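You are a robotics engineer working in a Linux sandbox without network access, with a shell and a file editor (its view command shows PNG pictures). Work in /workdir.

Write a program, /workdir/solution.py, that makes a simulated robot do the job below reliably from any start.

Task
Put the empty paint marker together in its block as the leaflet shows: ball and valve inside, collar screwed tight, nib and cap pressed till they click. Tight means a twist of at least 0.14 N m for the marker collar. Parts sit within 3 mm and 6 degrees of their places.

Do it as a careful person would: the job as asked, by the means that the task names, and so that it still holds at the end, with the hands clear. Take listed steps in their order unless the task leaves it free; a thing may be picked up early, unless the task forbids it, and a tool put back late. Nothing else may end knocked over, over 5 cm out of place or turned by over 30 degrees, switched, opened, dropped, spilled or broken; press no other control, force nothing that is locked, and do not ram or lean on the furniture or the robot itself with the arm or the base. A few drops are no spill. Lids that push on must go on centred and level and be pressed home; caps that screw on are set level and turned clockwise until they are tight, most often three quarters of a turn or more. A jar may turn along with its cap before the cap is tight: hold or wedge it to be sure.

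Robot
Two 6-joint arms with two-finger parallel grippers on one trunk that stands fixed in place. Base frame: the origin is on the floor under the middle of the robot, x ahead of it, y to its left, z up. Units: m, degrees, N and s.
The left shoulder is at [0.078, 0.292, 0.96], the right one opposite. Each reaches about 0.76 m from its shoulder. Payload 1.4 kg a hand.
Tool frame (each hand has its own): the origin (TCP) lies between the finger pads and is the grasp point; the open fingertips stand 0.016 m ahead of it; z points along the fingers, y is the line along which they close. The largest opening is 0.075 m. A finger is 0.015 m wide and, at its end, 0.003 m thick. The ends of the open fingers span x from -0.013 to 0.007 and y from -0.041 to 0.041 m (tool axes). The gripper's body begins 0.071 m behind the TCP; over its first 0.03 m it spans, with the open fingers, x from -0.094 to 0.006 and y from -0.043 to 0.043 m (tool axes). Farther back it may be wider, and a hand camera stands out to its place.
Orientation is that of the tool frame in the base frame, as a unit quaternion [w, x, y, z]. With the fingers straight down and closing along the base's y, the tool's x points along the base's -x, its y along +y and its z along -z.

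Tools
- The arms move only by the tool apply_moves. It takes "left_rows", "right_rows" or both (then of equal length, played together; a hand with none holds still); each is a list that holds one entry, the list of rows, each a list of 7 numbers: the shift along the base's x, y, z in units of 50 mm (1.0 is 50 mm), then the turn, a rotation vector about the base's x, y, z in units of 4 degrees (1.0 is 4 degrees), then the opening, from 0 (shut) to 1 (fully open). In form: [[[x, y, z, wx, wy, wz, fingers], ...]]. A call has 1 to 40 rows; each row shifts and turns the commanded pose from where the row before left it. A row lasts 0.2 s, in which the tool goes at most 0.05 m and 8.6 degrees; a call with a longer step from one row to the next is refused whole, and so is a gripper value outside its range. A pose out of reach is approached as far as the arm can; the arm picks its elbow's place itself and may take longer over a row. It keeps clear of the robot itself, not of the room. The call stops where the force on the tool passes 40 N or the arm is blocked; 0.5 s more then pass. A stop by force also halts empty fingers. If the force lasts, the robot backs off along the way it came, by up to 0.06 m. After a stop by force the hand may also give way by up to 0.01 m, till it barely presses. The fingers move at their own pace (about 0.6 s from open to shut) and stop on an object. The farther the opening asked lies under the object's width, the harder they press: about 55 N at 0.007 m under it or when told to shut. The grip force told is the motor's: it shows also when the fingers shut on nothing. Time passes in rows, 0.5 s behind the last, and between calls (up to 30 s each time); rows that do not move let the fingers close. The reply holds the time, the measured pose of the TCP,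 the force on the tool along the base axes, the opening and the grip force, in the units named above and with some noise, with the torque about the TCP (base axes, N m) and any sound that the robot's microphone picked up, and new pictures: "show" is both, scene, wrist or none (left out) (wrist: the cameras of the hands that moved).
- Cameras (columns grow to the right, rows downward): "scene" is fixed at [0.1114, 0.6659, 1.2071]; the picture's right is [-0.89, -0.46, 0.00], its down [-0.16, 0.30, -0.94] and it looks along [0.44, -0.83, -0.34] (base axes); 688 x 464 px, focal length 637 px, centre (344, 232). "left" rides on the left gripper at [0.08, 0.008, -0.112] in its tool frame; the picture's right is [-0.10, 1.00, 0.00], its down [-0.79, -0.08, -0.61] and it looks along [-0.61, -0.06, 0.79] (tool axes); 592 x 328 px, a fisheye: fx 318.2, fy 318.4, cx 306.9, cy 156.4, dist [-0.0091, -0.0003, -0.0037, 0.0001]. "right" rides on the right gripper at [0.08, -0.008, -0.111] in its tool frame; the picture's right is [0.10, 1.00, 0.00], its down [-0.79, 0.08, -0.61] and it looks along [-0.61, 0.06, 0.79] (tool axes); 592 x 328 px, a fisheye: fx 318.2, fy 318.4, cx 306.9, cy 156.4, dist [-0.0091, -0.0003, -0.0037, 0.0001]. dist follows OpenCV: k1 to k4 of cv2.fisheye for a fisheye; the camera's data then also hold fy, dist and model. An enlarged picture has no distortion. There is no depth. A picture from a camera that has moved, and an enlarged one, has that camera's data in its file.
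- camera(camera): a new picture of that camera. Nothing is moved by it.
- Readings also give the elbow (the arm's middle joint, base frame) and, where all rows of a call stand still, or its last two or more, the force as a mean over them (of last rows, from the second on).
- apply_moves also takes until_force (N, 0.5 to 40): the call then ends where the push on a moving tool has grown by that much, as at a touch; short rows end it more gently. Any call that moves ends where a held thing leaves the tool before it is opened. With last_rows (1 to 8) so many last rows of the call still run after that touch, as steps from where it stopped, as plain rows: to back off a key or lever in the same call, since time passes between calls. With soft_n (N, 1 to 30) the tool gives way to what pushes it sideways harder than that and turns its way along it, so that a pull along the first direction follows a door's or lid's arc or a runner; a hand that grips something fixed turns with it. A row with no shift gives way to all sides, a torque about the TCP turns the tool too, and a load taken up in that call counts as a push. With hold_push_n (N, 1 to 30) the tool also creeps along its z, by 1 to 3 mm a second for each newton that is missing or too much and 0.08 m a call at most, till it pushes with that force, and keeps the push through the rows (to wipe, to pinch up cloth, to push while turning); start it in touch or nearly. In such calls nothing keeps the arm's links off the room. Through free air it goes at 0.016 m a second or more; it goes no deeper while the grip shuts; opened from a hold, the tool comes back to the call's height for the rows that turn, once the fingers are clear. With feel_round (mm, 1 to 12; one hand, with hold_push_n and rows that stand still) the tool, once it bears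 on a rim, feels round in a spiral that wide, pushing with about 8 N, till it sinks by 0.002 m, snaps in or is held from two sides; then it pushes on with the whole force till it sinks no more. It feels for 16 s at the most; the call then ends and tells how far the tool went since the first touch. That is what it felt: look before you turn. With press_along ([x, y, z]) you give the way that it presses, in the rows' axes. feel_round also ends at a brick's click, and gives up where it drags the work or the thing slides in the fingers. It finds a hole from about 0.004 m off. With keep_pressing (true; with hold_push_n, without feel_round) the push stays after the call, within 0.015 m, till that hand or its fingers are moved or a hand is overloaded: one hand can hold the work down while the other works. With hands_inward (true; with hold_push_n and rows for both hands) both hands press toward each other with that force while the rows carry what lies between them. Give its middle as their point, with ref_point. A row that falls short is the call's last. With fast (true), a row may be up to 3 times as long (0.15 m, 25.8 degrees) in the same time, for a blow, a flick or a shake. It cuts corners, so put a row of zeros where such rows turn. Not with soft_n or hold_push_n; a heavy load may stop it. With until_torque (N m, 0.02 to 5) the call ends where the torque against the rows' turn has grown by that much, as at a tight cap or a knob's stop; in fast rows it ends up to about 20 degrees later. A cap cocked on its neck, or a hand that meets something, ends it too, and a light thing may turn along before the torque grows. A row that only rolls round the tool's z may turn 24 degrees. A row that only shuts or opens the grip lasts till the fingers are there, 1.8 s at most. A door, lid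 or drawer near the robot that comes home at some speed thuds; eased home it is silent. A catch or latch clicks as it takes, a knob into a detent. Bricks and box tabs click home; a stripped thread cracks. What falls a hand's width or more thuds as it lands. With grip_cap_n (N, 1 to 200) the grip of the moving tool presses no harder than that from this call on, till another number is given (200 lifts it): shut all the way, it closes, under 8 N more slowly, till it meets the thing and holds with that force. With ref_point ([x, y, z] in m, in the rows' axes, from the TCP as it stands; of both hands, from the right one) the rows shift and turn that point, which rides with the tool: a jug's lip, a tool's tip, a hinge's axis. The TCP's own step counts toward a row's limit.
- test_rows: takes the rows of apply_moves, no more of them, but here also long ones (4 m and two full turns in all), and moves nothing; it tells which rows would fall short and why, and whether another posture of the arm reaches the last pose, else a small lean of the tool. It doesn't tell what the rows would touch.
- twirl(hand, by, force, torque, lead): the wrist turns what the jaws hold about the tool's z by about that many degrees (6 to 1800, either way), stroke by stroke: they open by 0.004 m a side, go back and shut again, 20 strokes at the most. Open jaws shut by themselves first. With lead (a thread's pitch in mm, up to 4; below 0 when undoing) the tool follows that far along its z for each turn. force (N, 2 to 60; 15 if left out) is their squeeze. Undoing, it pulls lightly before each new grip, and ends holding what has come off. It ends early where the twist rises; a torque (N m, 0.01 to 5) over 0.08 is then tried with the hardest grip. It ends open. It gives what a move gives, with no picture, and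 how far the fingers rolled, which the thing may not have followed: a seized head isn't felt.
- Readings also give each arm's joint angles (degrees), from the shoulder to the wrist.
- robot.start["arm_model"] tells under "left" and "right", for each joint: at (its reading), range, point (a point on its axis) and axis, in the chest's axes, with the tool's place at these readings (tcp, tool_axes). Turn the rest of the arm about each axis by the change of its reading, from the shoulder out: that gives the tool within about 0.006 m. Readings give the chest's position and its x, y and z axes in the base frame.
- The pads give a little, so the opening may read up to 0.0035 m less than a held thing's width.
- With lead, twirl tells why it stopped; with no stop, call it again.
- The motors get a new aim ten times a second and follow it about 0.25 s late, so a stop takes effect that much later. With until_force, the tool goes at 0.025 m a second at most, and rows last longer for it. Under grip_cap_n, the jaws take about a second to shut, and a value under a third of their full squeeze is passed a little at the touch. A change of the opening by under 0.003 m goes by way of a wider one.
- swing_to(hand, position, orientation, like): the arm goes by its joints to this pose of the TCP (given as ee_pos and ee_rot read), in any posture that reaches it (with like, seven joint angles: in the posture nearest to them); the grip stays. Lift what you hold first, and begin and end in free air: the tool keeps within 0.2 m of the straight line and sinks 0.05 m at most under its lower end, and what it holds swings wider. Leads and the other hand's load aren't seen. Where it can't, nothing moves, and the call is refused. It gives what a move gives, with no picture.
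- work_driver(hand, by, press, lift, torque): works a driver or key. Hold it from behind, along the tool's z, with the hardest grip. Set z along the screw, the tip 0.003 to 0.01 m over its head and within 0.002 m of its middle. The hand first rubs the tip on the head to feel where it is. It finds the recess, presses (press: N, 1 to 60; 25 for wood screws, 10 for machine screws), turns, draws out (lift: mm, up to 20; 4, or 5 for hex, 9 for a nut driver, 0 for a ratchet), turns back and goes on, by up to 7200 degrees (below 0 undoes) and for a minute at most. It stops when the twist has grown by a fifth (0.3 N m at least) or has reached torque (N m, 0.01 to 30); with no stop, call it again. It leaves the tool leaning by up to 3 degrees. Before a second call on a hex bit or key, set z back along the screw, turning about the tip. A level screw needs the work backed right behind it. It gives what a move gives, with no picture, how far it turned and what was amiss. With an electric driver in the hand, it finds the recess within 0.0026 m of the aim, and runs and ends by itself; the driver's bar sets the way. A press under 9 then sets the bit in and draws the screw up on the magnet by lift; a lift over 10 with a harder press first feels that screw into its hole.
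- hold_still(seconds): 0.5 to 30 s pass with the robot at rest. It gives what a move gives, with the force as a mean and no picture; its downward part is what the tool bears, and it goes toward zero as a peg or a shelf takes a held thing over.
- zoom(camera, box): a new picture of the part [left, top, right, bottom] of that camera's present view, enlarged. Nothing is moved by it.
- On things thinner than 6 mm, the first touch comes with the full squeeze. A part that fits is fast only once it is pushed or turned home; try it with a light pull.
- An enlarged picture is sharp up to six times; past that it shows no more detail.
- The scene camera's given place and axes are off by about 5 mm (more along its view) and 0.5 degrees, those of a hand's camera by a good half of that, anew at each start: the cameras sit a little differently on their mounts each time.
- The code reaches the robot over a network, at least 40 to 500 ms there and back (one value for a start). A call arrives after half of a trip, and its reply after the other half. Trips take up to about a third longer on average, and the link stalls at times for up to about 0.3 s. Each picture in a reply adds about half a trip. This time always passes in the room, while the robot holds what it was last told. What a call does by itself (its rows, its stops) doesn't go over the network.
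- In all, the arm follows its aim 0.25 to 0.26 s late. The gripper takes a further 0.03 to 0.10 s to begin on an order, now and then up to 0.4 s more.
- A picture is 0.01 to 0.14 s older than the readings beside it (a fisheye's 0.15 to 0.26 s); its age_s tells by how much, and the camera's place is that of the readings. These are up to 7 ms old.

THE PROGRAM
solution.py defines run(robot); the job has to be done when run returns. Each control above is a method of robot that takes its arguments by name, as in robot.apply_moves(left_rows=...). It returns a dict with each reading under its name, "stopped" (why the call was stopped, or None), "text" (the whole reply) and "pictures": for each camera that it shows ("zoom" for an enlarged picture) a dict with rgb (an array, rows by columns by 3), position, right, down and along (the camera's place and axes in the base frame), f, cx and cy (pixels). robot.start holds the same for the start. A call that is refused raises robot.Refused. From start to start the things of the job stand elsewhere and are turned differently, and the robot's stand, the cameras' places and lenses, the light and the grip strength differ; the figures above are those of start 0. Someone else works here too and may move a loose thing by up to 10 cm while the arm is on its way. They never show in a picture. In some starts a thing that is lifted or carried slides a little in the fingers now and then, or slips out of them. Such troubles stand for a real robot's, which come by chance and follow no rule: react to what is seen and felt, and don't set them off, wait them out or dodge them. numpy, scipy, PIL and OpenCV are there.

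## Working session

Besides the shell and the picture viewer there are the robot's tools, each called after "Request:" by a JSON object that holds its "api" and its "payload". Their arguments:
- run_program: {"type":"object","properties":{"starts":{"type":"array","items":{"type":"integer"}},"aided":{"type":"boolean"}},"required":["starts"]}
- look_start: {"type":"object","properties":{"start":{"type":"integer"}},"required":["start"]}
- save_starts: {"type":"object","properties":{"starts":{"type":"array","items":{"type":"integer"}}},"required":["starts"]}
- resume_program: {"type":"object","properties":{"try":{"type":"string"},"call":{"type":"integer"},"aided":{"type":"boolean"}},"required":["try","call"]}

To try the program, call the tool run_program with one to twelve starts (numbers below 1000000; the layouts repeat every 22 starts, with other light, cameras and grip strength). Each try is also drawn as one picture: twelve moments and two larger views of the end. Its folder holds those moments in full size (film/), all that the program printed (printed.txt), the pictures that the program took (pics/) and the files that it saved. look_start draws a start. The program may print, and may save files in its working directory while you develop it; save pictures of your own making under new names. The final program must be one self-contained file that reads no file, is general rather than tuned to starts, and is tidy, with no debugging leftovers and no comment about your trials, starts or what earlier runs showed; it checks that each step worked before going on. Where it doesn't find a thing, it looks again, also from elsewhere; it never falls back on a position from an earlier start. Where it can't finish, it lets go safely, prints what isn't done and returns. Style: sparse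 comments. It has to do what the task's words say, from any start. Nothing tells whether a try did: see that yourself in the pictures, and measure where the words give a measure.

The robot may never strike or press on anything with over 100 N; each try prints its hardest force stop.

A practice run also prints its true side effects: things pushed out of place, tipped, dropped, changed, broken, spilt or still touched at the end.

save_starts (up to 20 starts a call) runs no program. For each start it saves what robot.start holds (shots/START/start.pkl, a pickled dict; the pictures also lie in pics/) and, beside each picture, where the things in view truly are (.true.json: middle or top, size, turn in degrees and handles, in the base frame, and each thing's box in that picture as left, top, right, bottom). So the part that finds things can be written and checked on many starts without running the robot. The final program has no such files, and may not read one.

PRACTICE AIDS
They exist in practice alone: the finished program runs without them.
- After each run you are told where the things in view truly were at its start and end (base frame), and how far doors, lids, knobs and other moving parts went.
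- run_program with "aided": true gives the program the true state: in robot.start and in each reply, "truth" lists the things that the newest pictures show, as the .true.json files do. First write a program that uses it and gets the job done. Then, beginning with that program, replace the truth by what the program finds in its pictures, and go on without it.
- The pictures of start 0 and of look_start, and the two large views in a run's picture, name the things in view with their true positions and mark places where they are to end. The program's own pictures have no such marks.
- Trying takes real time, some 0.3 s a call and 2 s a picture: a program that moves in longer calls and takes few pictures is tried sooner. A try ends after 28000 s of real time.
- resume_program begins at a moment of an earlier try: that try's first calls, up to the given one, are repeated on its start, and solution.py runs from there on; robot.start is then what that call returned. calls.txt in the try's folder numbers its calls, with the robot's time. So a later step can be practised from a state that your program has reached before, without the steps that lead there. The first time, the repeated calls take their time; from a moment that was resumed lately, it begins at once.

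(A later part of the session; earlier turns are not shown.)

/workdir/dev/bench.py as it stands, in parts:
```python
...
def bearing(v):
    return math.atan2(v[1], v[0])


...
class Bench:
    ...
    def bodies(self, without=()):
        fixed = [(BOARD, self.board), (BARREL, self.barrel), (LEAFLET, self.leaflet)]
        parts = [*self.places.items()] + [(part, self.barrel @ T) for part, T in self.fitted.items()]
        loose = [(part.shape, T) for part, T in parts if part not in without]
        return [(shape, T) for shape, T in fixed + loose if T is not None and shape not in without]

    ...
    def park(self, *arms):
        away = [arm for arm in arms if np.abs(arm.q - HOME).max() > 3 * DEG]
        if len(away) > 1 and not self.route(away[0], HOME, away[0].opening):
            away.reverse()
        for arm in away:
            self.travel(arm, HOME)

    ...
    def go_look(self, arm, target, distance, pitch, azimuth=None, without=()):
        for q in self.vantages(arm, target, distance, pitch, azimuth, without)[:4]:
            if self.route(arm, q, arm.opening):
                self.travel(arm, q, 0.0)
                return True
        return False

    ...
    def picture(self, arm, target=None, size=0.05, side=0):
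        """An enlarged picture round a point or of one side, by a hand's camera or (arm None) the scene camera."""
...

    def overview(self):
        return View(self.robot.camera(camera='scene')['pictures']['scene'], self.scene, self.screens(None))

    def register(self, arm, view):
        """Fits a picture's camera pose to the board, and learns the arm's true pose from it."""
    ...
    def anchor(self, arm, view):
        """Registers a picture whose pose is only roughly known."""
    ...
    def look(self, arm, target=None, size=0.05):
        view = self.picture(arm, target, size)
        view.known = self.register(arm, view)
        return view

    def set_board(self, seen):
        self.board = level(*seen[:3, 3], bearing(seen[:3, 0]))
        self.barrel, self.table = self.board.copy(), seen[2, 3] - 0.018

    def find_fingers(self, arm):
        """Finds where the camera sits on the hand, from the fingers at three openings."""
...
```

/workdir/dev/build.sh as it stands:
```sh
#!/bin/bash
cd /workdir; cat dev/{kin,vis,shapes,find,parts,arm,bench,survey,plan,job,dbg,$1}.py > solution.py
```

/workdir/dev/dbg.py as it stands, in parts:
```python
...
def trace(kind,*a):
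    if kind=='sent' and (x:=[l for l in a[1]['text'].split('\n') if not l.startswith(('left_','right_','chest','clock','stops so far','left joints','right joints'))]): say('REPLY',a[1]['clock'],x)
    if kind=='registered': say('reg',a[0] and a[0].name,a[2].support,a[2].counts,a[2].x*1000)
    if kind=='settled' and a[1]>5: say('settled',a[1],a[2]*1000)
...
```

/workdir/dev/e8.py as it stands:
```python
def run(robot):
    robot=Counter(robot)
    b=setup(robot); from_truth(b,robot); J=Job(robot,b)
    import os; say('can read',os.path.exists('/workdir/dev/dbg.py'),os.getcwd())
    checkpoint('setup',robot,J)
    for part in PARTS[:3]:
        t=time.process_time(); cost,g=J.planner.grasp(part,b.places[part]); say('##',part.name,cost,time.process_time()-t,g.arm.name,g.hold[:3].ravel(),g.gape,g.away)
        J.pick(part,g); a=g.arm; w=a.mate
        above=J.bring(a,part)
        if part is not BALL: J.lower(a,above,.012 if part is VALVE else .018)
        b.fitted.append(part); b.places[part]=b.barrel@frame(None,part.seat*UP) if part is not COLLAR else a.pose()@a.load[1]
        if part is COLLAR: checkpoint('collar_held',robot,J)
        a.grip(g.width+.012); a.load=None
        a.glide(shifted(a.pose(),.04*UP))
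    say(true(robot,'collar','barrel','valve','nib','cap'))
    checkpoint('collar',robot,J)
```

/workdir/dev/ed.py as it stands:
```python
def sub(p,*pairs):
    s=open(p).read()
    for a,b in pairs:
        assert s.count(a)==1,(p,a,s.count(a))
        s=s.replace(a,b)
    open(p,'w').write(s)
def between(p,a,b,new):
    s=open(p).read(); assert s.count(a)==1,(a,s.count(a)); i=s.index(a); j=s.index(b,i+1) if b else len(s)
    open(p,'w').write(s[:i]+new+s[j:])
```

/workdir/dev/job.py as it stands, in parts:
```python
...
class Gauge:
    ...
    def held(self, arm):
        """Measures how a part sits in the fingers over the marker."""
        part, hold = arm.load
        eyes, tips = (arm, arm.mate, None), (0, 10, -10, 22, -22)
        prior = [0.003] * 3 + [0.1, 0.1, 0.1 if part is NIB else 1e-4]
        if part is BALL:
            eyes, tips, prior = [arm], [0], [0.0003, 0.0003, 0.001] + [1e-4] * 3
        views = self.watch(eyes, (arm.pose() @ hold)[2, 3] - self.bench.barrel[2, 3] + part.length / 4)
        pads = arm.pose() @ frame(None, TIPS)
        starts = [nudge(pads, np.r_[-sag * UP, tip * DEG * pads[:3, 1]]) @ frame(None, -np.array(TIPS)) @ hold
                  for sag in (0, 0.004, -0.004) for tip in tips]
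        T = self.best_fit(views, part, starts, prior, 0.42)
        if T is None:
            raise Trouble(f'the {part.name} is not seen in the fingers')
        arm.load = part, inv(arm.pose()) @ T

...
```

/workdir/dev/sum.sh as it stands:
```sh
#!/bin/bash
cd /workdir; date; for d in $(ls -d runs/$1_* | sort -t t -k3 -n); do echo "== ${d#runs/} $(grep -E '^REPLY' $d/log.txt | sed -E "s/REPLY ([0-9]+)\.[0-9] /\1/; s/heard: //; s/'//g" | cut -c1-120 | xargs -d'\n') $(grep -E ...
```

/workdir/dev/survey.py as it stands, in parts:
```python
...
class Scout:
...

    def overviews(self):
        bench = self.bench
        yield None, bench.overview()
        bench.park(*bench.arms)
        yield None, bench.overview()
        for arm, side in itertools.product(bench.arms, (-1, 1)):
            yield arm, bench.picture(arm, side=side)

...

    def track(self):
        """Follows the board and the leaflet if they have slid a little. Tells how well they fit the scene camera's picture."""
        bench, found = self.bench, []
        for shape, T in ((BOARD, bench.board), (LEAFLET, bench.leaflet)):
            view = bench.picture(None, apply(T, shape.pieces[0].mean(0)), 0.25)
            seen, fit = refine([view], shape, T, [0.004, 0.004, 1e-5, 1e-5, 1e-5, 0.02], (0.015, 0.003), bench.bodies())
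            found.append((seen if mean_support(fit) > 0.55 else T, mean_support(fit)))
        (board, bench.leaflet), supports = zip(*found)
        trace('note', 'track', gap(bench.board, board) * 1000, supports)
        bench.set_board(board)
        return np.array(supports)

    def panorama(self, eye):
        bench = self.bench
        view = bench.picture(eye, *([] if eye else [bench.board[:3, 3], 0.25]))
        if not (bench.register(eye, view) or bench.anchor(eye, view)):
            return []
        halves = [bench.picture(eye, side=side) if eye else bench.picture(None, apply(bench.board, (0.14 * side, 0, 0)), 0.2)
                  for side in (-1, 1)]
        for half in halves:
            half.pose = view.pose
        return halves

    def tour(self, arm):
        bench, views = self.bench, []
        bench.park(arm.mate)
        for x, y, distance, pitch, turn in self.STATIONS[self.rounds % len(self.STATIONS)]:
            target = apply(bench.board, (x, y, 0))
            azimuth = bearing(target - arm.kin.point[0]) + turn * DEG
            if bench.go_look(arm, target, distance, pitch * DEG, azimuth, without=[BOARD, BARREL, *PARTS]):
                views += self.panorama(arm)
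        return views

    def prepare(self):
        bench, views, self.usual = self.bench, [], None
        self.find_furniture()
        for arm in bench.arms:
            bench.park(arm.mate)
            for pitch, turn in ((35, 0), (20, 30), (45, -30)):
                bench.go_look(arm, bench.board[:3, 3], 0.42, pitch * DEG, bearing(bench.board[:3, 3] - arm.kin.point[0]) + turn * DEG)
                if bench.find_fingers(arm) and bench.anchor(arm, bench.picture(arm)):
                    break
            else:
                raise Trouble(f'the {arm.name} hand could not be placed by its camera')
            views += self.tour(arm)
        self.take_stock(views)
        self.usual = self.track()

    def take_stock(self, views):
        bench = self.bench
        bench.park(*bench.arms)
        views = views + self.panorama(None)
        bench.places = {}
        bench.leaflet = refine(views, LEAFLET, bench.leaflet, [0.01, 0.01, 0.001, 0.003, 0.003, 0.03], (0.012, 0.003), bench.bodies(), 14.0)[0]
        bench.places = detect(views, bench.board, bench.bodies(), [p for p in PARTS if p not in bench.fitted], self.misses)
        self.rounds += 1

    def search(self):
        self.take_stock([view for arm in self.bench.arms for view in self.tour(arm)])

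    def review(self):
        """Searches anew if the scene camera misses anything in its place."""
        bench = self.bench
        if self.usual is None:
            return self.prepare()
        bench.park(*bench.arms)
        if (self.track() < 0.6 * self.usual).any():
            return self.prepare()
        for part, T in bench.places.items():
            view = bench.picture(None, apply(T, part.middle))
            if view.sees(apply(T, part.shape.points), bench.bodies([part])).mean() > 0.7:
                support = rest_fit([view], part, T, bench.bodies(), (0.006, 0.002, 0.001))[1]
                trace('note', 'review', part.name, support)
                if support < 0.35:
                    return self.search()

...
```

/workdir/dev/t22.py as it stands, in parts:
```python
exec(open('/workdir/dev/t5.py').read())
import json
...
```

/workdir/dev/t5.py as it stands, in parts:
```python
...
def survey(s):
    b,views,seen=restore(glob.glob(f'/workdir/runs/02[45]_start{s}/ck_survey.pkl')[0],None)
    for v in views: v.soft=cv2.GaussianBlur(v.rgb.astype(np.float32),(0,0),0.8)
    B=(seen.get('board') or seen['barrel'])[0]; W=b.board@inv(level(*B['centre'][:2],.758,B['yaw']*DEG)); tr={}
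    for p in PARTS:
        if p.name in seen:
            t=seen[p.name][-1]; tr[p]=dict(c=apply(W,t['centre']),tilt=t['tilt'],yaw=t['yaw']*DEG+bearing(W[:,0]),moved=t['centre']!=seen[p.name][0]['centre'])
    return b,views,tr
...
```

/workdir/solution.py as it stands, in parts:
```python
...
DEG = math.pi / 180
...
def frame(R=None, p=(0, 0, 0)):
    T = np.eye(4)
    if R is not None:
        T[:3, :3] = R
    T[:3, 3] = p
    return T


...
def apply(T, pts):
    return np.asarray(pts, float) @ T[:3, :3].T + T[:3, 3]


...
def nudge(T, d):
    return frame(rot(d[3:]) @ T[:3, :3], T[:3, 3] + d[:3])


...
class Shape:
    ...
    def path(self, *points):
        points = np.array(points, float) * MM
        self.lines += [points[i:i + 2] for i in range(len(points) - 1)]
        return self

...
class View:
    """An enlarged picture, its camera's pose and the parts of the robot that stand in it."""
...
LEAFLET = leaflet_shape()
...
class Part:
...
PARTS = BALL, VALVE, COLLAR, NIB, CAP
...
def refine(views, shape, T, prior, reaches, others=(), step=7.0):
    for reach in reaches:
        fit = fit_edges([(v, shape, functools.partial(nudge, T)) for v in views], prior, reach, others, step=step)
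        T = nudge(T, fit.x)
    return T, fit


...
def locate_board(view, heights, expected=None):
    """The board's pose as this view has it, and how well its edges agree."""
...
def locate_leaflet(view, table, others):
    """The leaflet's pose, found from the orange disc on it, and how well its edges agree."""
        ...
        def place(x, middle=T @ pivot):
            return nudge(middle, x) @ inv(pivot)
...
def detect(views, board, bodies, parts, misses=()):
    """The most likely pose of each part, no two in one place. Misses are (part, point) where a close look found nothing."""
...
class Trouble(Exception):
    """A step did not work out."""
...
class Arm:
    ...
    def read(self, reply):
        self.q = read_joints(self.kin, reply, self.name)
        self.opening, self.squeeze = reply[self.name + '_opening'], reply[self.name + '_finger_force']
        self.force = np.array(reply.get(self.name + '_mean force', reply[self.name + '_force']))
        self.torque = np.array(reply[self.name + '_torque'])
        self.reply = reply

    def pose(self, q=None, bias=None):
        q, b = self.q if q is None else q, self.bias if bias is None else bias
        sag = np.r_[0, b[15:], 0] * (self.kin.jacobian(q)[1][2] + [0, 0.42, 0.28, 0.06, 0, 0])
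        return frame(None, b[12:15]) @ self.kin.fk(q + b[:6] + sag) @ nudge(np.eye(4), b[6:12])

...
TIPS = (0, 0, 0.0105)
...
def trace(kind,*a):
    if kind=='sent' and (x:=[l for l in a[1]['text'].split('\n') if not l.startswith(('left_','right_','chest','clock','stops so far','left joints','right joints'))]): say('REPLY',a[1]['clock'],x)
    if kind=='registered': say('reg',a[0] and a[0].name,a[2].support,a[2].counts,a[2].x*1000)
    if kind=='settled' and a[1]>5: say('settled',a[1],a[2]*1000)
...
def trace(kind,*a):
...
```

```bash
cd /workdir && dev/sum.sh 035; dev/sum.sh 031; grep -h "^track" runs/035_*/log.txt | cut -c1-140 | head -70
```

```text
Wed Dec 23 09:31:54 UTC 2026
== 035_start42 139["left joints allow a turn about the tools z of: [110.0, -120.0]", thud] 620["left joints allow a turn about the tools z of: [120.0, -110.0]", snap] 861["left joints allow a turn about the tools z of: [120.0, -110.0]", snap] DONE True
== 035_start43  FAILED ball
  3 TROUBLE the board and its leaflet were not found [put_in, review, prepare, find_furniture]
  3 TROUBLE the left hand could not be placed by its camera [put_in, review, prepare]
== 035_start44 146["left joints allow a turn about the tools z of: [120.0, -120.0]", thud] 726["left joints allow a turn about the tools z of: [160.0, -80.0]", snap] 870["left joints allow a turn about the tools z of: [140.0, -90.0]", snap] DONE True
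== 035_start45 149["right joints allow a turn about the tools z of: [110.0, -120.0]", thud] 1662["left joints allow a turn about the tools z of: [80.0, -160.0]", snap] 1811["left joints allow a turn about the tools z of: [140.0, -100.0]", snap] DONE True
  1 TROUBLE the right hand does not get to its place [screw, hold_barrel, settle]
  2 TROUBLE the right hand does not get to its place [screw, settle]
== 035_start47 134["right joints allow a turn about the tools z of: [120.0, -120.0]", thud] 789["left joints allow a turn about the tools z of: [80.0, -160.0]", snap] 908["left joints allow a turn about the tools z of: [110.0, -120.0]", snap] DONE True
== 035_start48 125["left joints allow a turn about the tools z of: [120.0, -110.0]", thud] 959["left joints allow a turn about the tools z of: [150.0, -80.0]", snap] 1235["left hand out of reach, approached as far as the arm can: row 2 (row 2: the arm cant take that pose from this post 1258["left joints allow a turn about the tools z of: [130.0, -110.0]", snap] DONE True
  3 TROUBLE the left hand does not get to its place [press, settle]
  1 TROUBLE the left hand does not get to its place [put_in, enter, aim, centre, settle]
  1 TROUBLE the left hand does not get to its place [press, settle]
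  1 TROUBLE the left arm fell short: out of reach [attempt, recover, park, travel, follow, send]
== 035_start49 134["right joints allow a turn about the tools z of: [120.0, -120.0]", thud] 776["right joints allow a turn about the tools z of: [100.0, -130.0]", snap] 1082["right joints allow a turn about the tools z of: [120.0, -120.0]", snap] DONE True
  1 TROUBLE the left hand does not get to its place [put_in, fetch, pick, settle]
== 035_start50 148["left joints allow a turn about the tools z of: [120.0, -120.0]", thud] 642["left joints allow a turn about the tools z of: [90.0, -140.0]", snap] 757["left joints allow a turn about the tools z of: [120.0, -110.0]", snap] DONE True
== 035_start51 150["left joints allow a turn about the tools z of: [130.0, -110.0]", thud] 584["left joints allow a turn about the tools z of: [90.0, 0.0]", stopped in row 8 (left hand): the arm was blocked (han FAILED collar
  1 TROUBLE the left arm fell short: stopped in row 8 (left hand): the arm was blocked (hand on the other arm); the commanded pose is now the measured one [screw, swe
  1 TROUBLE the right hand does not get to its place [screw, hold_barrel, settle]
  2 TROUBLE the right hand does not get to its place [screw, settle]
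  1 TROUBLE the right hand does not get to its place [screw, hold_barrel, settle]
  1 TROUBLE the right hand does not get to its place [screw, settle]
== 035_start53 155["left joints allow a turn about the tools z of: [120.0, -110.0]", thud] 880["right joints allow a turn about the tools z of: [130.0, -110.0]", snap] 1103["right joints allow a turn about the tools z of: [130.0, -110.0]", snap] DONE True
== 035_start56 130["left joints allow a turn about the tools z of: [120.0, -110.0]", thud] 678["right joints allow a turn about the tools z of: [140.0, -100.0]", snap] 782["right joints allow a turn about the tools z of: [120.0, -120.0]", snap] DONE True
== 035_start57 119["left joints allow a turn about the tools z of: [120.0, -120.0]", thud] 808["left joints allow a turn about the tools z of: [140.0, -100.0]", snap] 921["left joints allow a turn about the tools z of: [120.0, -110.0]", snap] DONE True
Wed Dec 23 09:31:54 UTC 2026
== 031_start2 120[thud] 704[snap] 837[snap] DONE True
== 031_start5 138[thud] 1501[snap] 1737[snap] DONE True
  1 TROUBLE the collar does not run down its thread [screw]
  1 TROUBLE the nib is no longer where it was [put_in, fetch, pick, recheck]
== 031_start8 170[thud] 936[snap] 1073[snap] DONE True
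== 031_start9 166[thud] 905[snap] FAILED cap
  1 TROUBLE the right hand does not get to its place [put_in, enter, aim, centre, settle]
  1 TROUBLE the right hand does not get to its place [put_in, fetch, pick, settle]
  4 TROUBLE the right hand does not get to its place [press, settle]
== 031_start11 126[thud] 687[snap] 820[snap] DONE True
== 031_start12 180[thud] 935[stopped in row 15 (right hand): the held thing left the tool; the commanded pose is now the measured one] 1280[snap] 1638[snap] DONE True
  1 TROUBLE the collar does not run down its thread [screw]
  1 TROUBLE the right arm was stopped: stopped in row 15 (right hand): the held thing left the tool; the commanded pose is now the measured one [screw, sweep, follow,
== 031_start13 126[thud] 424["stopped in row 34 (left hand): the arm was blocked (arm near the robots body); the commanded pose is now the measur 1036[snap] 1679[snap] DONE True
  1 TROUBLE the left arm was stopped: stopped in row 34 (left hand): the arm was blocked (arm near the robots body); the commanded pose is now the measured one [put_i
  1 TROUBLE the left hand does not get to its place [put_in, enter, aim, centre, settle]
  1 TROUBLE the left hand does not get to its place [put_in, enter, centre, settle]
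  1 TROUBLE the left hand does not get to its place [put_in, enter, aim, centre, settle]
== 031_start14 140[thud] 717[snap] 829[snap] DONE True
== 031_start15 175[thud] 811[snap] 979[snap] DONE True
== 031_start17 124[thud] 810[snap] 946[snap] DONE True
== 031_start18 141[thud] 703[snap] 816[snap] DONE True
== 031_start19 133[thud] 764[snap] 884[snap] DONE True
track [ 0.01 -0.    0.    0.    0.   -0.03] (0.8439378883887287, 0.7661413804027672)
track [-0.01 -0.    0.    0.    0.   -0.06] (0.8452905816594897, 0.7716472274834838)
track [ 0.06 -0.19 -0.    0.   -0.    0.81] (0.8481424417963114, 0.7453934536226369)
track [ 0.04 -0.19 -0.    0.   -0.    0.12] (0.8652794424319397, 0.7395490789811838)
track [-0.09 -0.05 -0.    0.   -0.    0.17] (0.86683922308417, 0.7357462490375174)
track [ 0.04 -0.36 -0.    0.   -0.   -0.1 ] (0.863746761554786, 0.7529503037322403)
track [ 0.07 -0.01  0.   -0.   -0.    0.01] (0.8962680683741586, 0.7831516675978304)
track [-0.04 -0.04  0.   -0.   -0.   -0.15] (0.8978211787001299, 0.7758973167832443)
track [-0.17 -0.17 -0.    0.   -0.    1.88] (0.8936256038860896, 0.7763605126810947)
track [ 0.08 -0.01 -0.    0.   -0.    0.08] (0.8906898592378647, 0.7904750317666848)
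track [ 0.85  0.59 -0.    0.   -0.    0.4 ] (0.8861919925604363, 0.7926582698001573)
track [ 0.12  0.08 -0.    0.   -0.   -0.32] (0.8945868776782204, 0.7836305347146177)
track [-0.05  0.02  0.    0.   -0.   -0.13] (0.8664864056741635, 0.8130902418718535)
track [-0.   -0.    0.   -0.   -0.   -0.09] (0.8703308903723374, 0.8139538771469894)
track [ 0.02  0.07  0.   -0.   -0.    0.51] (0.8636591230151569, 0.8017878527275805)
track [-0.17  0.19  0.   -0.   -0.    0.46] (0.8733403365642787, 0.8034045497752289)
track [-0.12 -0.17  0.   -0.   -0.    0.16] (0.8676829063917753, 0.8006501199032501)
track [-0.18 -0.49  0.   -0.   -0.   -0.29] (0.8720116783666242, 0.7983907929979075)
track [-1.77 -1.64  0.   -0.   -0.   -2.11] (0.8683774512909426, 0.8009383096506446)
track [ 1.04  2.59  0.   -0.   -0.   -0.45] (0.8742991612879589, 0.7970921793569548)
track [ 0.02  0.17  0.   -0.   -0.    0.33] (0.8632451718052492, 0.7968533701184127)
track [-0.1  -0.06 -0.    0.   -0.    0.08] (0.8773664117716797, 0.7353528114251151)
track [ 0.03  0.05 -0.    0.    0.   -0.29] (0.877242442723499, 0.7315345588749118)
track [ 0.08 -0.37 -0.    0.   -0.    0.66] (0.8706814922887626, 0.7403678343034379)
track [-0.02 -0.31 -0.    0.   -0.    0.45] (0.8701152122104505, 0.7513795273582003)
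track [-0.28  0.72 -0.    0.   -0.   -0.07] (0.8692731757060643, 0.7504655270963041)
track [-0.   -0.01 -0.    0.   -0.    0.23] (0.8732979124970405, 0.7476381870889773)
track [ 0.03  0.05 -0.   -0.   -0.    0.3 ] (0.8561133130995766, 0.5790734877332703)
track [ 0.04  0.   -0.   -0.   -0.   -0.2 ] (0.8578079232569182, 0.6117670212321217)
track [ 0.11 -0.13  0.    0.   -0.    0.74] (0.8601016400704625, 0.6892377751903787)
track [ 0.04 -0.17 -0.   -0.   -0.    0.63] (0.8653487553192519, 0.6495327332639858)
track [-0.6  -0.97 -0.   -0.   -0.   -0.21] (0.8604932065383138, 0.6472312286468396)
track [-0.11 -0.3   0.    0.   -0.   -0.38] (0.865306080005872, 0.6613570546579877)
track [-0.06 -0.18  0.    0.   -0.   -0.24] (0.868377568977867, 0.658200504654362)
track [-0.05 -0.12  0.   -0.    0.    0.21] (0.8894245508061857, 0.7634138565167039)
track [-0.03  0.07  0.    0.    0.    0.27] (0.8895600707592807, 0.7639235479227717)
track [-0.12  0.16  0.   -0.   -0.    0.71] (0.8876026596884593, 0.7733172895718584)
track [-0.07  0.   -0.   -0.   -0.    0.14] (0.887407980364163, 0.7695442046000164)
track [ 0.    0.01  0.   -0.   -0.    0.02] (0.8888774137765112, 0.7707405714664849)
track [-0.   -0.09  0.   -0.   -0.    0.23] (0.8874778475732141, 0.7716003479850372)
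track [-0.01  0.04  0.   -0.   -0.    0.09] (0.8906498277700688, 0.7715126325013597)
track [-0.02 -0.02  0.    0.    0.    0.15] (0.8711312525258311, 0.7426595687053201)
track [-0.02 -0.04 -0.    0.   -0.    0.  ] (0.8753776931439974, 0.7476607923554858)
track [-0.05 -0.14  0.    0.    0.    0.1 ] (0.8775458698783878, 0.7480594619668184)
track [-0.05 -0.34  0.    0.    0.    0.35] (0.8763034756150047, 0.76666322724712)
track [ 0.17 -0.06  0.    0.    0.   -0.3 ] (0.879624007184893, 0.7674882470543324)
track [ 0.01 -0.02  0.    0.    0.   -0.1 ] (0.8783758289177775, 0.765859436039746)
track [-0.04 -0.08  0.   -0.   -0.   -0.03] (0.8770253015102782, 0.7690830652556204)
track [ 0.   -0.    0.   -0.   -0.   -0.17] (0.881736373123884, 0.7721793508637053)
track [-0.07  0.19  0.   -0.    0.    1.54] (0.881428120239422, 0.7775431850652847)
track [-0.15  0.03  0.   -0.    0.    1.45] (0.8769007669652799, 0.7727074091601442)
track [0. 0. 0. 0. 0. 0.] (0.46248107463729693, 0.7720327876428627)
track [-0.05  0.13  0.   -0.    0.    0.91] (0.8832242040372013, 0.7754646473225156)
track [ 0.12 -0.13  0.   -0.    0.    0.5 ] (0.8854965937199786, 0.7756579405876752)
track [-0.09  0.1   0.   -0.    0.   -0.49] (0.881826800318992, 0.7823771349006464)
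track [ 0.13 -0.07  0.   -0.    0.    0.1 ] (0.8835494162906871, 0.7789175693123676)
track [ 8.8   6.34  0.   -0.    0.   -7.05] (0.8714759082847724, 0.7609669923880703)
track [ 0.07  0.12 -0.    0.   -0.   -0.06] (0.8842813466139924, 0.7258147792183075)
track [-0.07 -0.08 -0.    0.   -0.    0.13] (0.8855469681565299, 0.7243510468232267)
track [-0.09  0.16 -0.   -0.   -0.    1.38] (0.8849054457883359, 0.7087817410864978)
track [ 0.1  -0.06 -0.   -0.   -0.    0.39] (0.8860130307424338, 0.7065907563889181)
track [-0.08  0.28 -0.    0.   -0.    0.15] (0.88798420238671, 0.7084461297703658)
track [-0.   -0.   -0.   -0.   -0.   -0.01] (0.888276807297785, 0.7031257975280207)
track [-0.02 -0.05  0.   -0.    0.    0.13] (0.8946043103012236, 0.7550164842671736)
track [-0.01  0.    0.   -0.    0.   -0.01] (0.8946341639348533, 0.7445574359697222)
track [-0.07  0.14  0.   -0.    0.    1.2 ] (0.8954633954967077, 0.7768448380028752)
track [-0.06  0.3  -0.   -0.   -0.    0.54] (0.8939037118482966, 0.7667305903542253)
track [ 0.59 -0.11 -0.   -0.   -0.   -0.17] (0.8967533526971018, 0.7576086652553763)
track [ 0.    0.02 -0.   -0.   -0.    0.2 ] (0.8927529814101965, 0.7607063925348642)
track [ 0.16  0.07 -0.   -0.   -0.    0.23] (0.8743018543699415, 0.6675600429082679)
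```

```bash
cd /workdir && cat dev/ed.py && cat > /tmp/p.py <<'E'
import sys; sys.path.insert(0,'/workdir/dev')
from ed import *
between('/workdir/dev/survey.py','    def overviews(self):','    def track(self):','''    def lookouts(self):
        """Yields each eye once it overlooks the table: the scene camera (None), then the hands from high up."""
        bench = self.bench
        bench.park(*bench.arms)
        yield None
        for y, arm in itertools.product((0, 0.12, -0.12, 0.25, -0.25), bench.arms):
            bench.park(arm.mate)
            if bench.go_look(arm, np.array([0.5, y, 0.75]), 0.47, 35 * DEG):
                yield arm

    def find_board(self):
        """The board's pose, once two pictures agree on it."""
        found = []
        for eye in self.lookouts():
            T, support = locate_board(self.bench.overview(eye), np.arange(0.68, 0.85, 0.02))
            if support > 0.65:
                for d in sorted((gap(T, other) for other in found), key=lambda d: d[:3] @ d[:3]):
                    if np.linalg.norm(d[:3]) < 0.025 * len(found) and abs(d[5]) < 12 * DEG:
                        return nudge(T, d / 2)
                found.append(T)
        raise Trouble('the board was not found')

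    def find_leaflet(self):
        bench = self.bench
        for eye in self.lookouts():
            for view in self.panorama(eye):
                T, support = locate_leaflet(view, bench.table, bench.bodies())
                trace('note', 'leaflet', eye and eye.name, support)
                if support > 0.65:
                    return T
        raise Trouble('the leaflet was not found')

    def find_hand(self, arm):
        bench, middle = self.bench, self.bench.board[:3, 3]
        bench.park(arm.mate)
        for pitch, turn in ((35, 0), (20, 30), (45, -30), (45, 20)):
            bench.go_look(arm, middle, 0.42, pitch * DEG, bearing(middle - arm.kin.point[0]) + turn * DEG)
            if bench.find_fingers(arm) and bench.anchor(arm, bench.picture(arm)):
                return
        raise Trouble(f'the {arm.name} hand could not be placed by its camera')

''')
between('/workdir/dev/survey.py','    def panorama(self, eye):','    def tour(self, arm):','''    def panorama(self, eye):
        """An eye's whole view and its two halves, or nothing if the board is not made out in it."""
        bench = self.bench
        view = bench.picture(eye, *([] if eye else [bench.board[:3, 3], 0.25]))
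        if not (bench.register(eye, view) or bench.anchor(eye, view)):
            return []
        halves = [bench.picture(eye, side=side) if eye else bench.picture(None, apply(bench.board, (0.14 * side, 0, 0)), 0.2)
                  for side in (-1, 1)]
        for half in halves:
            half.pose = view.pose
        return [view if eye else bench.overview(None), *halves]

''')
between('/workdir/dev/survey.py','    def prepare(self):','    def review(self):','''    def prepare(self):
        bench = self.bench
        self.usual = bench.board = bench.leaflet = None
        bench.places = {}
        bench.set_board(self.find_board())
        trace('note', 'board', bench.board[:3, 3] * 1000, bearing(bench.board[:3, 0]) / DEG)
        for arm in bench.arms:
            self.find_hand(arm)
        bench.leaflet = self.find_leaflet()
        self.search()
        self.usual = self.track() if bench.scene_known else np.zeros(2)

    def search(self):
        bench = self.bench
        views = [view for arm in bench.arms for view in self.tour(arm)]
        bench.park(*bench.arms)
        views += self.panorama(None)[1:]
        bench.places = {}
        bench.leaflet = refine(views, LEAFLET, bench.leaflet, [0.01, 0.01, 0.001, 0.003, 0.003, 0.03], (0.012, 0.003), bench.bodies(), 14.0)[0]
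        bench.places = detect(views, bench.board, bench.bodies(), [p for p in PARTS if p not in bench.fitted], self.misses)
        self.rounds += 1

    def in_place(self):
        """Tells whether the board and the leaflet still stand where they did."""
        bench = self.bench
        bench.park(*bench.arms)
        if bench.scene_known and self.usual[0] > 0.6:
            return (self.track() > self.usual - 0.3).all()
        return any(bench.look(eye).known for eye in itertools.islice(self.lookouts(), 1, 4))

''')
sub('/workdir/dev/survey.py',('views += self.panorama(arm)\n','views += self.panorama(arm)[1:]\n'),
('''        if self.usual is None:
            return self.prepare()
        bench.park(*bench.arms)
        if (self.track() < 0.6 * self.usual).any():
            return self.prepare()
        for part, T in bench.places.items():
''','''        if self.usual is None or not self.in_place():
            return self.prepare()
        for part, T in bench.places.items() if bench.scene_known else ():
'''),('Searches anew if the scene camera misses anything in its place.','Searches anew if anything is missed in its place.'))
sub('/workdir/dev/bench.py',('''    def overview(self):
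        return View(''','''    def overview(self, arm):
        if arm:
            return self.picture(arm)
        return View('''))
sub('/workdir/dev/job.py',('''        pads = arm.pose() @ frame(None, TIPS)
''','''        if not views[0].known:
            raise Trouble('the marker is not seen in its place')
        pads = arm.pose() @ frame(None, TIPS)
'''))
E
python /tmp/p.py && dev/build.sh e15 && python -m pyflakes solution.py; sed -n 1,125p dev/survey.py | grep -n "def "
```

```text
def sub(p,*pairs):
    s=open(p).read()
    for a,b in pairs:
        assert s.count(a)==1,(p,a,s.count(a))
        s=s.replace(a,b)
    open(p,'w').write(s)
def between(p,a,b,new):
    s=open(p).read(); assert s.count(a)==1,(a,s.count(a)); i=s.index(a); j=s.index(b,i+1) if b else len(s)
    open(p,'w').write(s[:i]+new+s[j:])
11:    def __init__(self, bench):
14:    def lookouts(self):
24:    def find_board(self):
36:    def find_leaflet(self):
46:    def find_hand(self, arm):
55:    def track(self):
67:    def panorama(self, eye):
79:    def tour(self, arm):
89:    def prepare(self):
101:    def search(self):
111:    def in_place(self):
119:    def review(self):
python3.13: No module named pyflakes
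```

```bash
cd /workdir && cat > /tmp/p.py <<'E'
import sys; sys.path.insert(0,'/workdir/dev')
from ed import *
sub('/workdir/dev/survey.py',('self.panorama(arm)[1:]','self.panorama(arm)'),('self.panorama(None)[1:]','self.panorama(None)'),
('return [view if eye else bench.overview(None), *halves]','return halves'),
("An eye's whole view and its two halves, or nothing if the board is not made out in it.","The two halves of an eye's view, or nothing if the board is not made out in it."),
('''            for view in self.panorama(eye):
''','''            halves = self.panorama(eye)
            for view in halves and [bench.overview(eye), *halves]:
'''))
sub('/workdir/dev/dbg.py',("'left joints','right joints'","'left joints','right joints'"))
E
python /tmp/p.py && dev/build.sh e15 && python -c "import ast;ast.parse(open('solution.py').read())"
```

```text
(no output)
```

Request:
{"api": "run_program", "payload": {"starts": [43,51,45,48,76,111,115,29,60,61,63,64]}}

```text
start 43: the program ran to its end; ended at 1120 s after 697 calls; force stops 0; side effects: none; picture: runs/042_start43/film.png
truly, at the start (base frame, m): mixing ball middle [0.419, 0.172, 0.763], turned 164.0 degrees; marker valve middle [0.513, -0.071, 0.775], turned -15.0 degrees; marker collar middle [0.628, 0.017, 0.753], turned 135.0 degrees; felt nib middle [0.436, -0.091, 0.757], turned 59.0 degrees; jumbo marker cap middle [0.422, -0.057, 0.753], turned 139.0 degrees; empty marker barrel middle [0.438, 0.071, 0.81], turned -45.0 degrees; marker filling board middle [0.438, 0.071, 0.767], turned -45.0 degrees; paint marker leaflet middle [0.634, 0.17, 0.873], turned -41.0 degrees
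truly, at the end (base frame, m): marker valve middle [0.436, 0.069, 0.857], turned -4.0 degrees; marker collar middle [0.436, 0.069, 0.871], turned 87.0 degrees; felt nib middle [0.436, 0.069, 0.895], turned 88.0 degrees; jumbo marker cap middle [0.436, 0.069, 0.893], turned -165.0 degrees; empty marker barrel middle [0.436, 0.069, 0.81], turned -46.0 degrees; paint marker leaflet middle [0.634, 0.17, 0.873], turned -41.0 degrees; marker filling board middle [0.436, 0.069, 0.767], turned -46.0 degrees
the collar did not go in

start 51: the program ran to its end; ended at 981 s after 672 calls; force stops 0; side effects: none; picture: runs/042_start51/film.png
truly, at the start (base frame, m): mixing ball middle [0.613, 0.117, 0.763], turned -166.0 degrees; marker valve middle [0.53, 0.067, 0.775], turned 54.0 degrees; marker collar middle [0.515, -0.253, 0.78], turned -168.0 degrees; felt nib middle [0.471, -0.091, 0.757], turned -169.0 degrees; jumbo marker cap middle [0.514, -0.189, 0.782], turned 21.0 degrees
truly, at the end (base frame, m): marker valve middle [0.563, -0.062, 0.857], turned 30.0 degrees; marker collar middle [0.562, -0.062, 0.871], turned -153.0 degrees; felt nib middle [0.562, -0.062, 0.895], turned -153.0 degrees; jumbo marker cap middle [0.562, -0.062, 0.893], turned 37.0 degrees; empty marker barrel middle [0.562, -0.062, 0.81], turned -91.0 degrees

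start 45: the program ran to its end; ended at 883 s after 524 calls; force stops 0; side effects: none; picture: runs/042_start45/film.png
truly, at the start (base frame, m): mixing ball middle [0.541, -0.152, 0.763], turned -167.0 degrees; marker valve middle [0.554, -0.002, 0.775], turned -96.0 degrees; marker collar middle [0.489, -0.114, 0.78], turned 100.0 degrees; felt nib middle [0.529, 0.082, 0.775], turned -86.0 degrees; jumbo marker cap middle [0.453, 0.168, 0.782], turned 101.0 degrees; empty marker barrel middle [0.51, 0.04, 0.81], turned -90.0 degrees; marker filling board middle [0.51, 0.04, 0.767], turned -90.0 degrees
truly, at the end (base frame, m): marker valve middle [0.51, 0.04, 0.857], turned -152.0 degrees; marker collar middle [0.51, 0.04, 0.871], turned 126.0 degrees; felt nib middle [0.51, 0.04, 0.895], turned -55.0 degrees; jumbo marker cap middle [0.51, 0.04, 0.893], turned 90.0 degrees; empty marker barrel middle [0.51, 0.04, 0.81], turned -91.0 degrees

start 48: the program ran to its end; ended at 1319 s after 824 calls; force stops 0; side effects: jm barrel tipped; picture: runs/042_start48/film.png
truly, at the start (base frame, m): mixing ball middle [0.602, 0.24, 0.763], turned 14.0 degrees; marker valve middle [0.503, 0.086, 0.775], turned -130.0 degrees; marker collar middle [0.454, 0.163, 0.753], turned 98.0 degrees; felt nib middle [0.456, -0.006, 0.757], turned 130.0 degrees; jumbo marker cap middle [0.528, 0.223, 0.782], turned 150.0 degrees; empty marker barrel middle [0.56, 0.09, 0.81], turned -90.0 degrees; marker filling board middle [0.56, 0.09, 0.767], turned -90.0 degrees
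truly, at the end (base frame, m): marker valve middle [0.343, 0.089, 0.749], turned 36.0 degrees; marker collar middle [0.626, 0.204, 0.761], turned 111.0 degrees; felt nib middle [0.456, -0.006, 0.757], turned 130.0 degrees; jumbo marker cap middle [0.377, 0.378, 0.754], turned 110.0 degrees; empty marker barrel middle [0.319, 0.202, 0.753], turned -12.0 degrees; marker filling board middle [0.554, 0.153, 0.767], turned -72.0 degrees
the left hand does not get to its place
the collar did not go in
the collar did not go in
the collar was not found
the collar was not found
the collar was not found
FAILED collar

start 76: the program ran to its end; ended at 890 s after 550 calls; force stops 0; side effects: none; picture: runs/042_start76/film.png
truly, at the start (base frame, m): mixing ball middle [0.421, -0.17, 0.763], turned 100.0 degrees; marker valve middle [0.494, 0.076, 0.775], turned 129.0 degrees; marker collar middle [0.534, -0.056, 0.78], turned 4.0 degrees; felt nib middle [0.336, -0.062, 0.757], turned -104.0 degrees; jumbo marker cap middle [0.435, -0.018, 0.782], turned 160.0 degrees; empty marker barrel middle [0.424, -0.085, 0.81], turned -135.0 degrees; marker filling board middle [0.424, -0.085, 0.767], turned -135.0 degrees; paint marker leaflet middle [0.561, -0.322, 0.873], turned -124.0 degrees
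truly, at the end (base frame, m): mixing ball middle [0.423, -0.08, 0.766], turned 98.0 degrees; marker valve middle [0.424, -0.086, 0.857], turned 110.0 degrees; marker collar middle [0.424, -0.085, 0.871], turned 3.0 degrees; felt nib middle [0.424, -0.085, 0.895], turned -177.0 degrees; jumbo marker cap middle [0.424, -0.085, 0.893], turned -167.0 degrees; paint marker leaflet middle [0.561, -0.322, 0.873], turned -124.0 degrees; empty marker barrel middle [0.424, -0.085, 0.81], turned -134.0 degrees; marker filling board middle [0.424, -0.085, 0.767], turned -135.0 degrees

start 111: the program ran to its end; ended at 1163 s after 666 calls; force stops 0; side effects: none; picture: runs/042_start111/film.png
truly, at the start (base frame, m): marker valve middle [0.554, -0.002, 0.775], turned -96.0 degrees; marker collar middle [0.489, -0.114, 0.78], turned 100.0 degrees; felt nib middle [0.529, 0.082, 0.775], turned -86.0 degrees; jumbo marker cap middle [0.453, 0.168, 0.782], turned 101.0 degrees
truly, at the end (base frame, m): marker collar middle [0.51, 0.04, 0.871], turned 115.0 degrees; felt nib middle [0.51, 0.04, 0.895], turned -65.0 degrees; jumbo marker cap middle [0.51, 0.04, 0.893], turned 93.0 degrees; empty marker barrel middle [0.51, 0.04, 0.81], turned -90.0 degrees

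start 115: the program ran to its end; ended at 1408 s after 765 calls; force stops 0; side effects: none; picture: runs/042_start115/film.png
truly, at the start (base frame, m): mixing ball middle [0.366, -0.187, 0.763], turned -40.0 degrees; marker valve middle [0.34, -0.057, 0.757], turned -34.0 degrees; marker collar middle [0.496, -0.177, 0.753], turned 29.0 degrees; felt nib middle [0.407, 0.024, 0.745], turned -135.0 degrees; jumbo marker cap middle [0.623, -0.032, 0.753], turned -138.0 degrees; empty marker barrel middle [0.424, -0.085, 0.81], turned -135.0 degrees; marker filling board middle [0.424, -0.085, 0.767], turned -135.0 degrees; paint marker leaflet middle [0.664, -0.201, 0.873], turned -130.0 degrees
truly, at the end (base frame, m): marker valve middle [0.424, -0.084, 0.857], turned -143.0 degrees; marker collar middle [0.424, -0.085, 0.871], turned 118.0 degrees; felt nib middle [0.424, -0.085, 0.895], turned 117.0 degrees; jumbo marker cap middle [0.424, -0.085, 0.893], turned 12.0 degrees; empty marker barrel middle [0.424, -0.085, 0.81], turned -137.0 degrees; paint marker leaflet middle [0.664, -0.201, 0.873], turned -130.0 degrees; marker filling board middle [0.424, -0.085, 0.767], turned -135.0 degrees
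the valve is no longer where it was
the right arm fell short: stopped in row 16 (right hand): the held thing left the tool; the commanded pose is now the measured one

start 29: the program ran to its end; ended at 1244 s after 857 calls; force stops 0; side effects: none; picture: runs/042_start29/film.png
truly, at the start (base frame, m): marker valve middle [0.53, 0.067, 0.775], turned 54.0 degrees; marker collar middle [0.515, -0.253, 0.78], turned -168.0 degrees; felt nib middle [0.471, -0.091, 0.757], turned -169.0 degrees; jumbo marker cap middle [0.514, -0.189, 0.782], turned 21.0 degrees
truly, at the end (base frame, m): marker valve middle [0.569, -0.07, 0.857], turned -169.0 degrees; marker collar middle [0.569, -0.071, 0.871], turned -139.0 degrees; felt nib middle [0.569, -0.071, 0.895], turned -139.0 degrees; jumbo marker cap middle [0.569, -0.071, 0.893], turned 34.0 degrees; empty marker barrel middle [0.569, -0.071, 0.81], turned -91.0 degrees

start 60: the program ran to its end; ended at 1008 s after 533 calls; force stops 0; side effects: none; picture: runs/042_start60/film.png
truly, at the start (base frame, m): mixing ball middle [0.525, 0.108, 0.763], turned -113.0 degrees; marker valve middle [0.475, 0.222, 0.748], turned -167.0 degrees; marker collar middle [0.456, -0.051, 0.78], turned -29.0 degrees; felt nib middle [0.482, 0.044, 0.775], turned -90.0 degrees; jumbo marker cap middle [0.506, -0.236, 0.754], turned -11.0 degrees; empty marker barrel middle [0.51, -0.01, 0.81], turned -90.0 degrees; marker filling board middle [0.51, -0.01, 0.767], turned -90.0 degrees
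truly, at the end (base frame, m): marker valve middle [0.51, -0.01, 0.857], turned 106.0 degrees; marker collar middle [0.51, -0.01, 0.871], turned -28.0 degrees; felt nib middle [0.51, -0.01, 0.895], turned -28.0 degrees; jumbo marker cap middle [0.51, -0.01, 0.893], turned 135.0 degrees; empty marker barrel middle [0.51, -0.01, 0.81], turned -88.0 degrees

start 61: the program ran to its end; ended at 1072 s after 659 calls; force stops 0; side effects: none; picture: runs/042_start61/film.png
truly, at the start (base frame, m): mixing ball middle [0.463, -0.151, 0.763], turned -123.0 degrees; marker valve middle [0.466, 0.036, 0.775], turned 27.0 degrees; marker collar middle [0.458, -0.094, 0.78], turned -164.0 degrees; felt nib middle [0.5, -0.002, 0.775], turned 168.0 degrees; jumbo marker cap middle [0.54, -0.128, 0.782], turned -92.0 degrees; empty marker barrel middle [0.51, 0.04, 0.81], turned -90.0 degrees; marker filling board middle [0.51, 0.04, 0.767], turned -90.0 degrees
truly, at the end (base frame, m): marker valve middle [0.509, 0.037, 0.857], turned 4.0 degrees; marker collar middle [0.51, 0.038, 0.871], turned -146.0 degrees; felt nib middle [0.51, 0.038, 0.895], turned 36.0 degrees; jumbo marker cap middle [0.51, 0.038, 0.893], turned -73.0 degrees; empty marker barrel middle [0.51, 0.038, 0.81], turned -87.0 degrees
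the collar is not seen in the marker
the collar is not seen in the marker

start 63: the program ran to its end; ended at 1004 s after 675 calls; force stops 0; side effects: none; picture: runs/042_start63/film.png
truly, at the start (base frame, m): mixing ball middle [0.565, 0.225, 0.763], turned 59.0 degrees; marker valve middle [0.434, 0.211, 0.757], turned 126.0 degrees; marker collar middle [0.564, 0.018, 0.78], turned 152.0 degrees; felt nib middle [0.513, 0.096, 0.775], turned -123.0 degrees; jumbo marker cap middle [0.487, 0.211, 0.782], turned 154.0 degrees; empty marker barrel middle [0.51, 0.04, 0.81], turned -90.0 degrees; marker filling board middle [0.51, 0.04, 0.767], turned -90.0 degrees
truly, at the end (base frame, m): marker valve middle [0.509, 0.041, 0.857], turned 115.0 degrees; marker collar middle [0.509, 0.04, 0.871], turned 152.0 degrees; felt nib middle [0.509, 0.04, 0.895], turned 151.0 degrees; jumbo marker cap middle [0.509, 0.04, 0.893], turned 133.0 degrees; empty marker barrel middle [0.509, 0.04, 0.81], turned -89.0 degrees
the collar is no longer where it was

start 64: the program ran to its end; ended at 953 s after 689 calls; force stops 0; side effects: none; picture: runs/042_start64/film.png
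truly, at the start (base frame, m): marker valve middle [0.513, -0.043, 0.757], turned 60.0 degrees; marker collar middle [0.595, -0.105, 0.78], turned 40.0 degrees; felt nib middle [0.363, 0.049, 0.757], turned -135.0 degrees; jumbo marker cap middle [0.527, 0.214, 0.754], turned -50.0 degrees; empty marker barrel middle [0.509, 0.071, 0.81], turned -45.0 degrees; marker filling board middle [0.509, 0.071, 0.767], turned -45.0 degrees; paint marker leaflet middle [0.617, 0.31, 0.873], turned -49.0 degrees
truly, at the end (base frame, m): marker valve middle [0.509, 0.07, 0.857], turned 76.0 degrees; marker collar middle [0.509, 0.071, 0.871], turned 70.0 degrees; felt nib middle [0.509, 0.071, 0.895], turned -110.0 degrees; jumbo marker cap middle [0.509, 0.071, 0.893], turned -156.0 degrees; paint marker leaflet middle [0.617, 0.31, 0.873], turned -49.0 degrees; empty marker barrel middle [0.509, 0.071, 0.81], turned -44.0 degrees; marker filling board middle [0.509, 0.071, 0.767], turned -45.0 degrees
```

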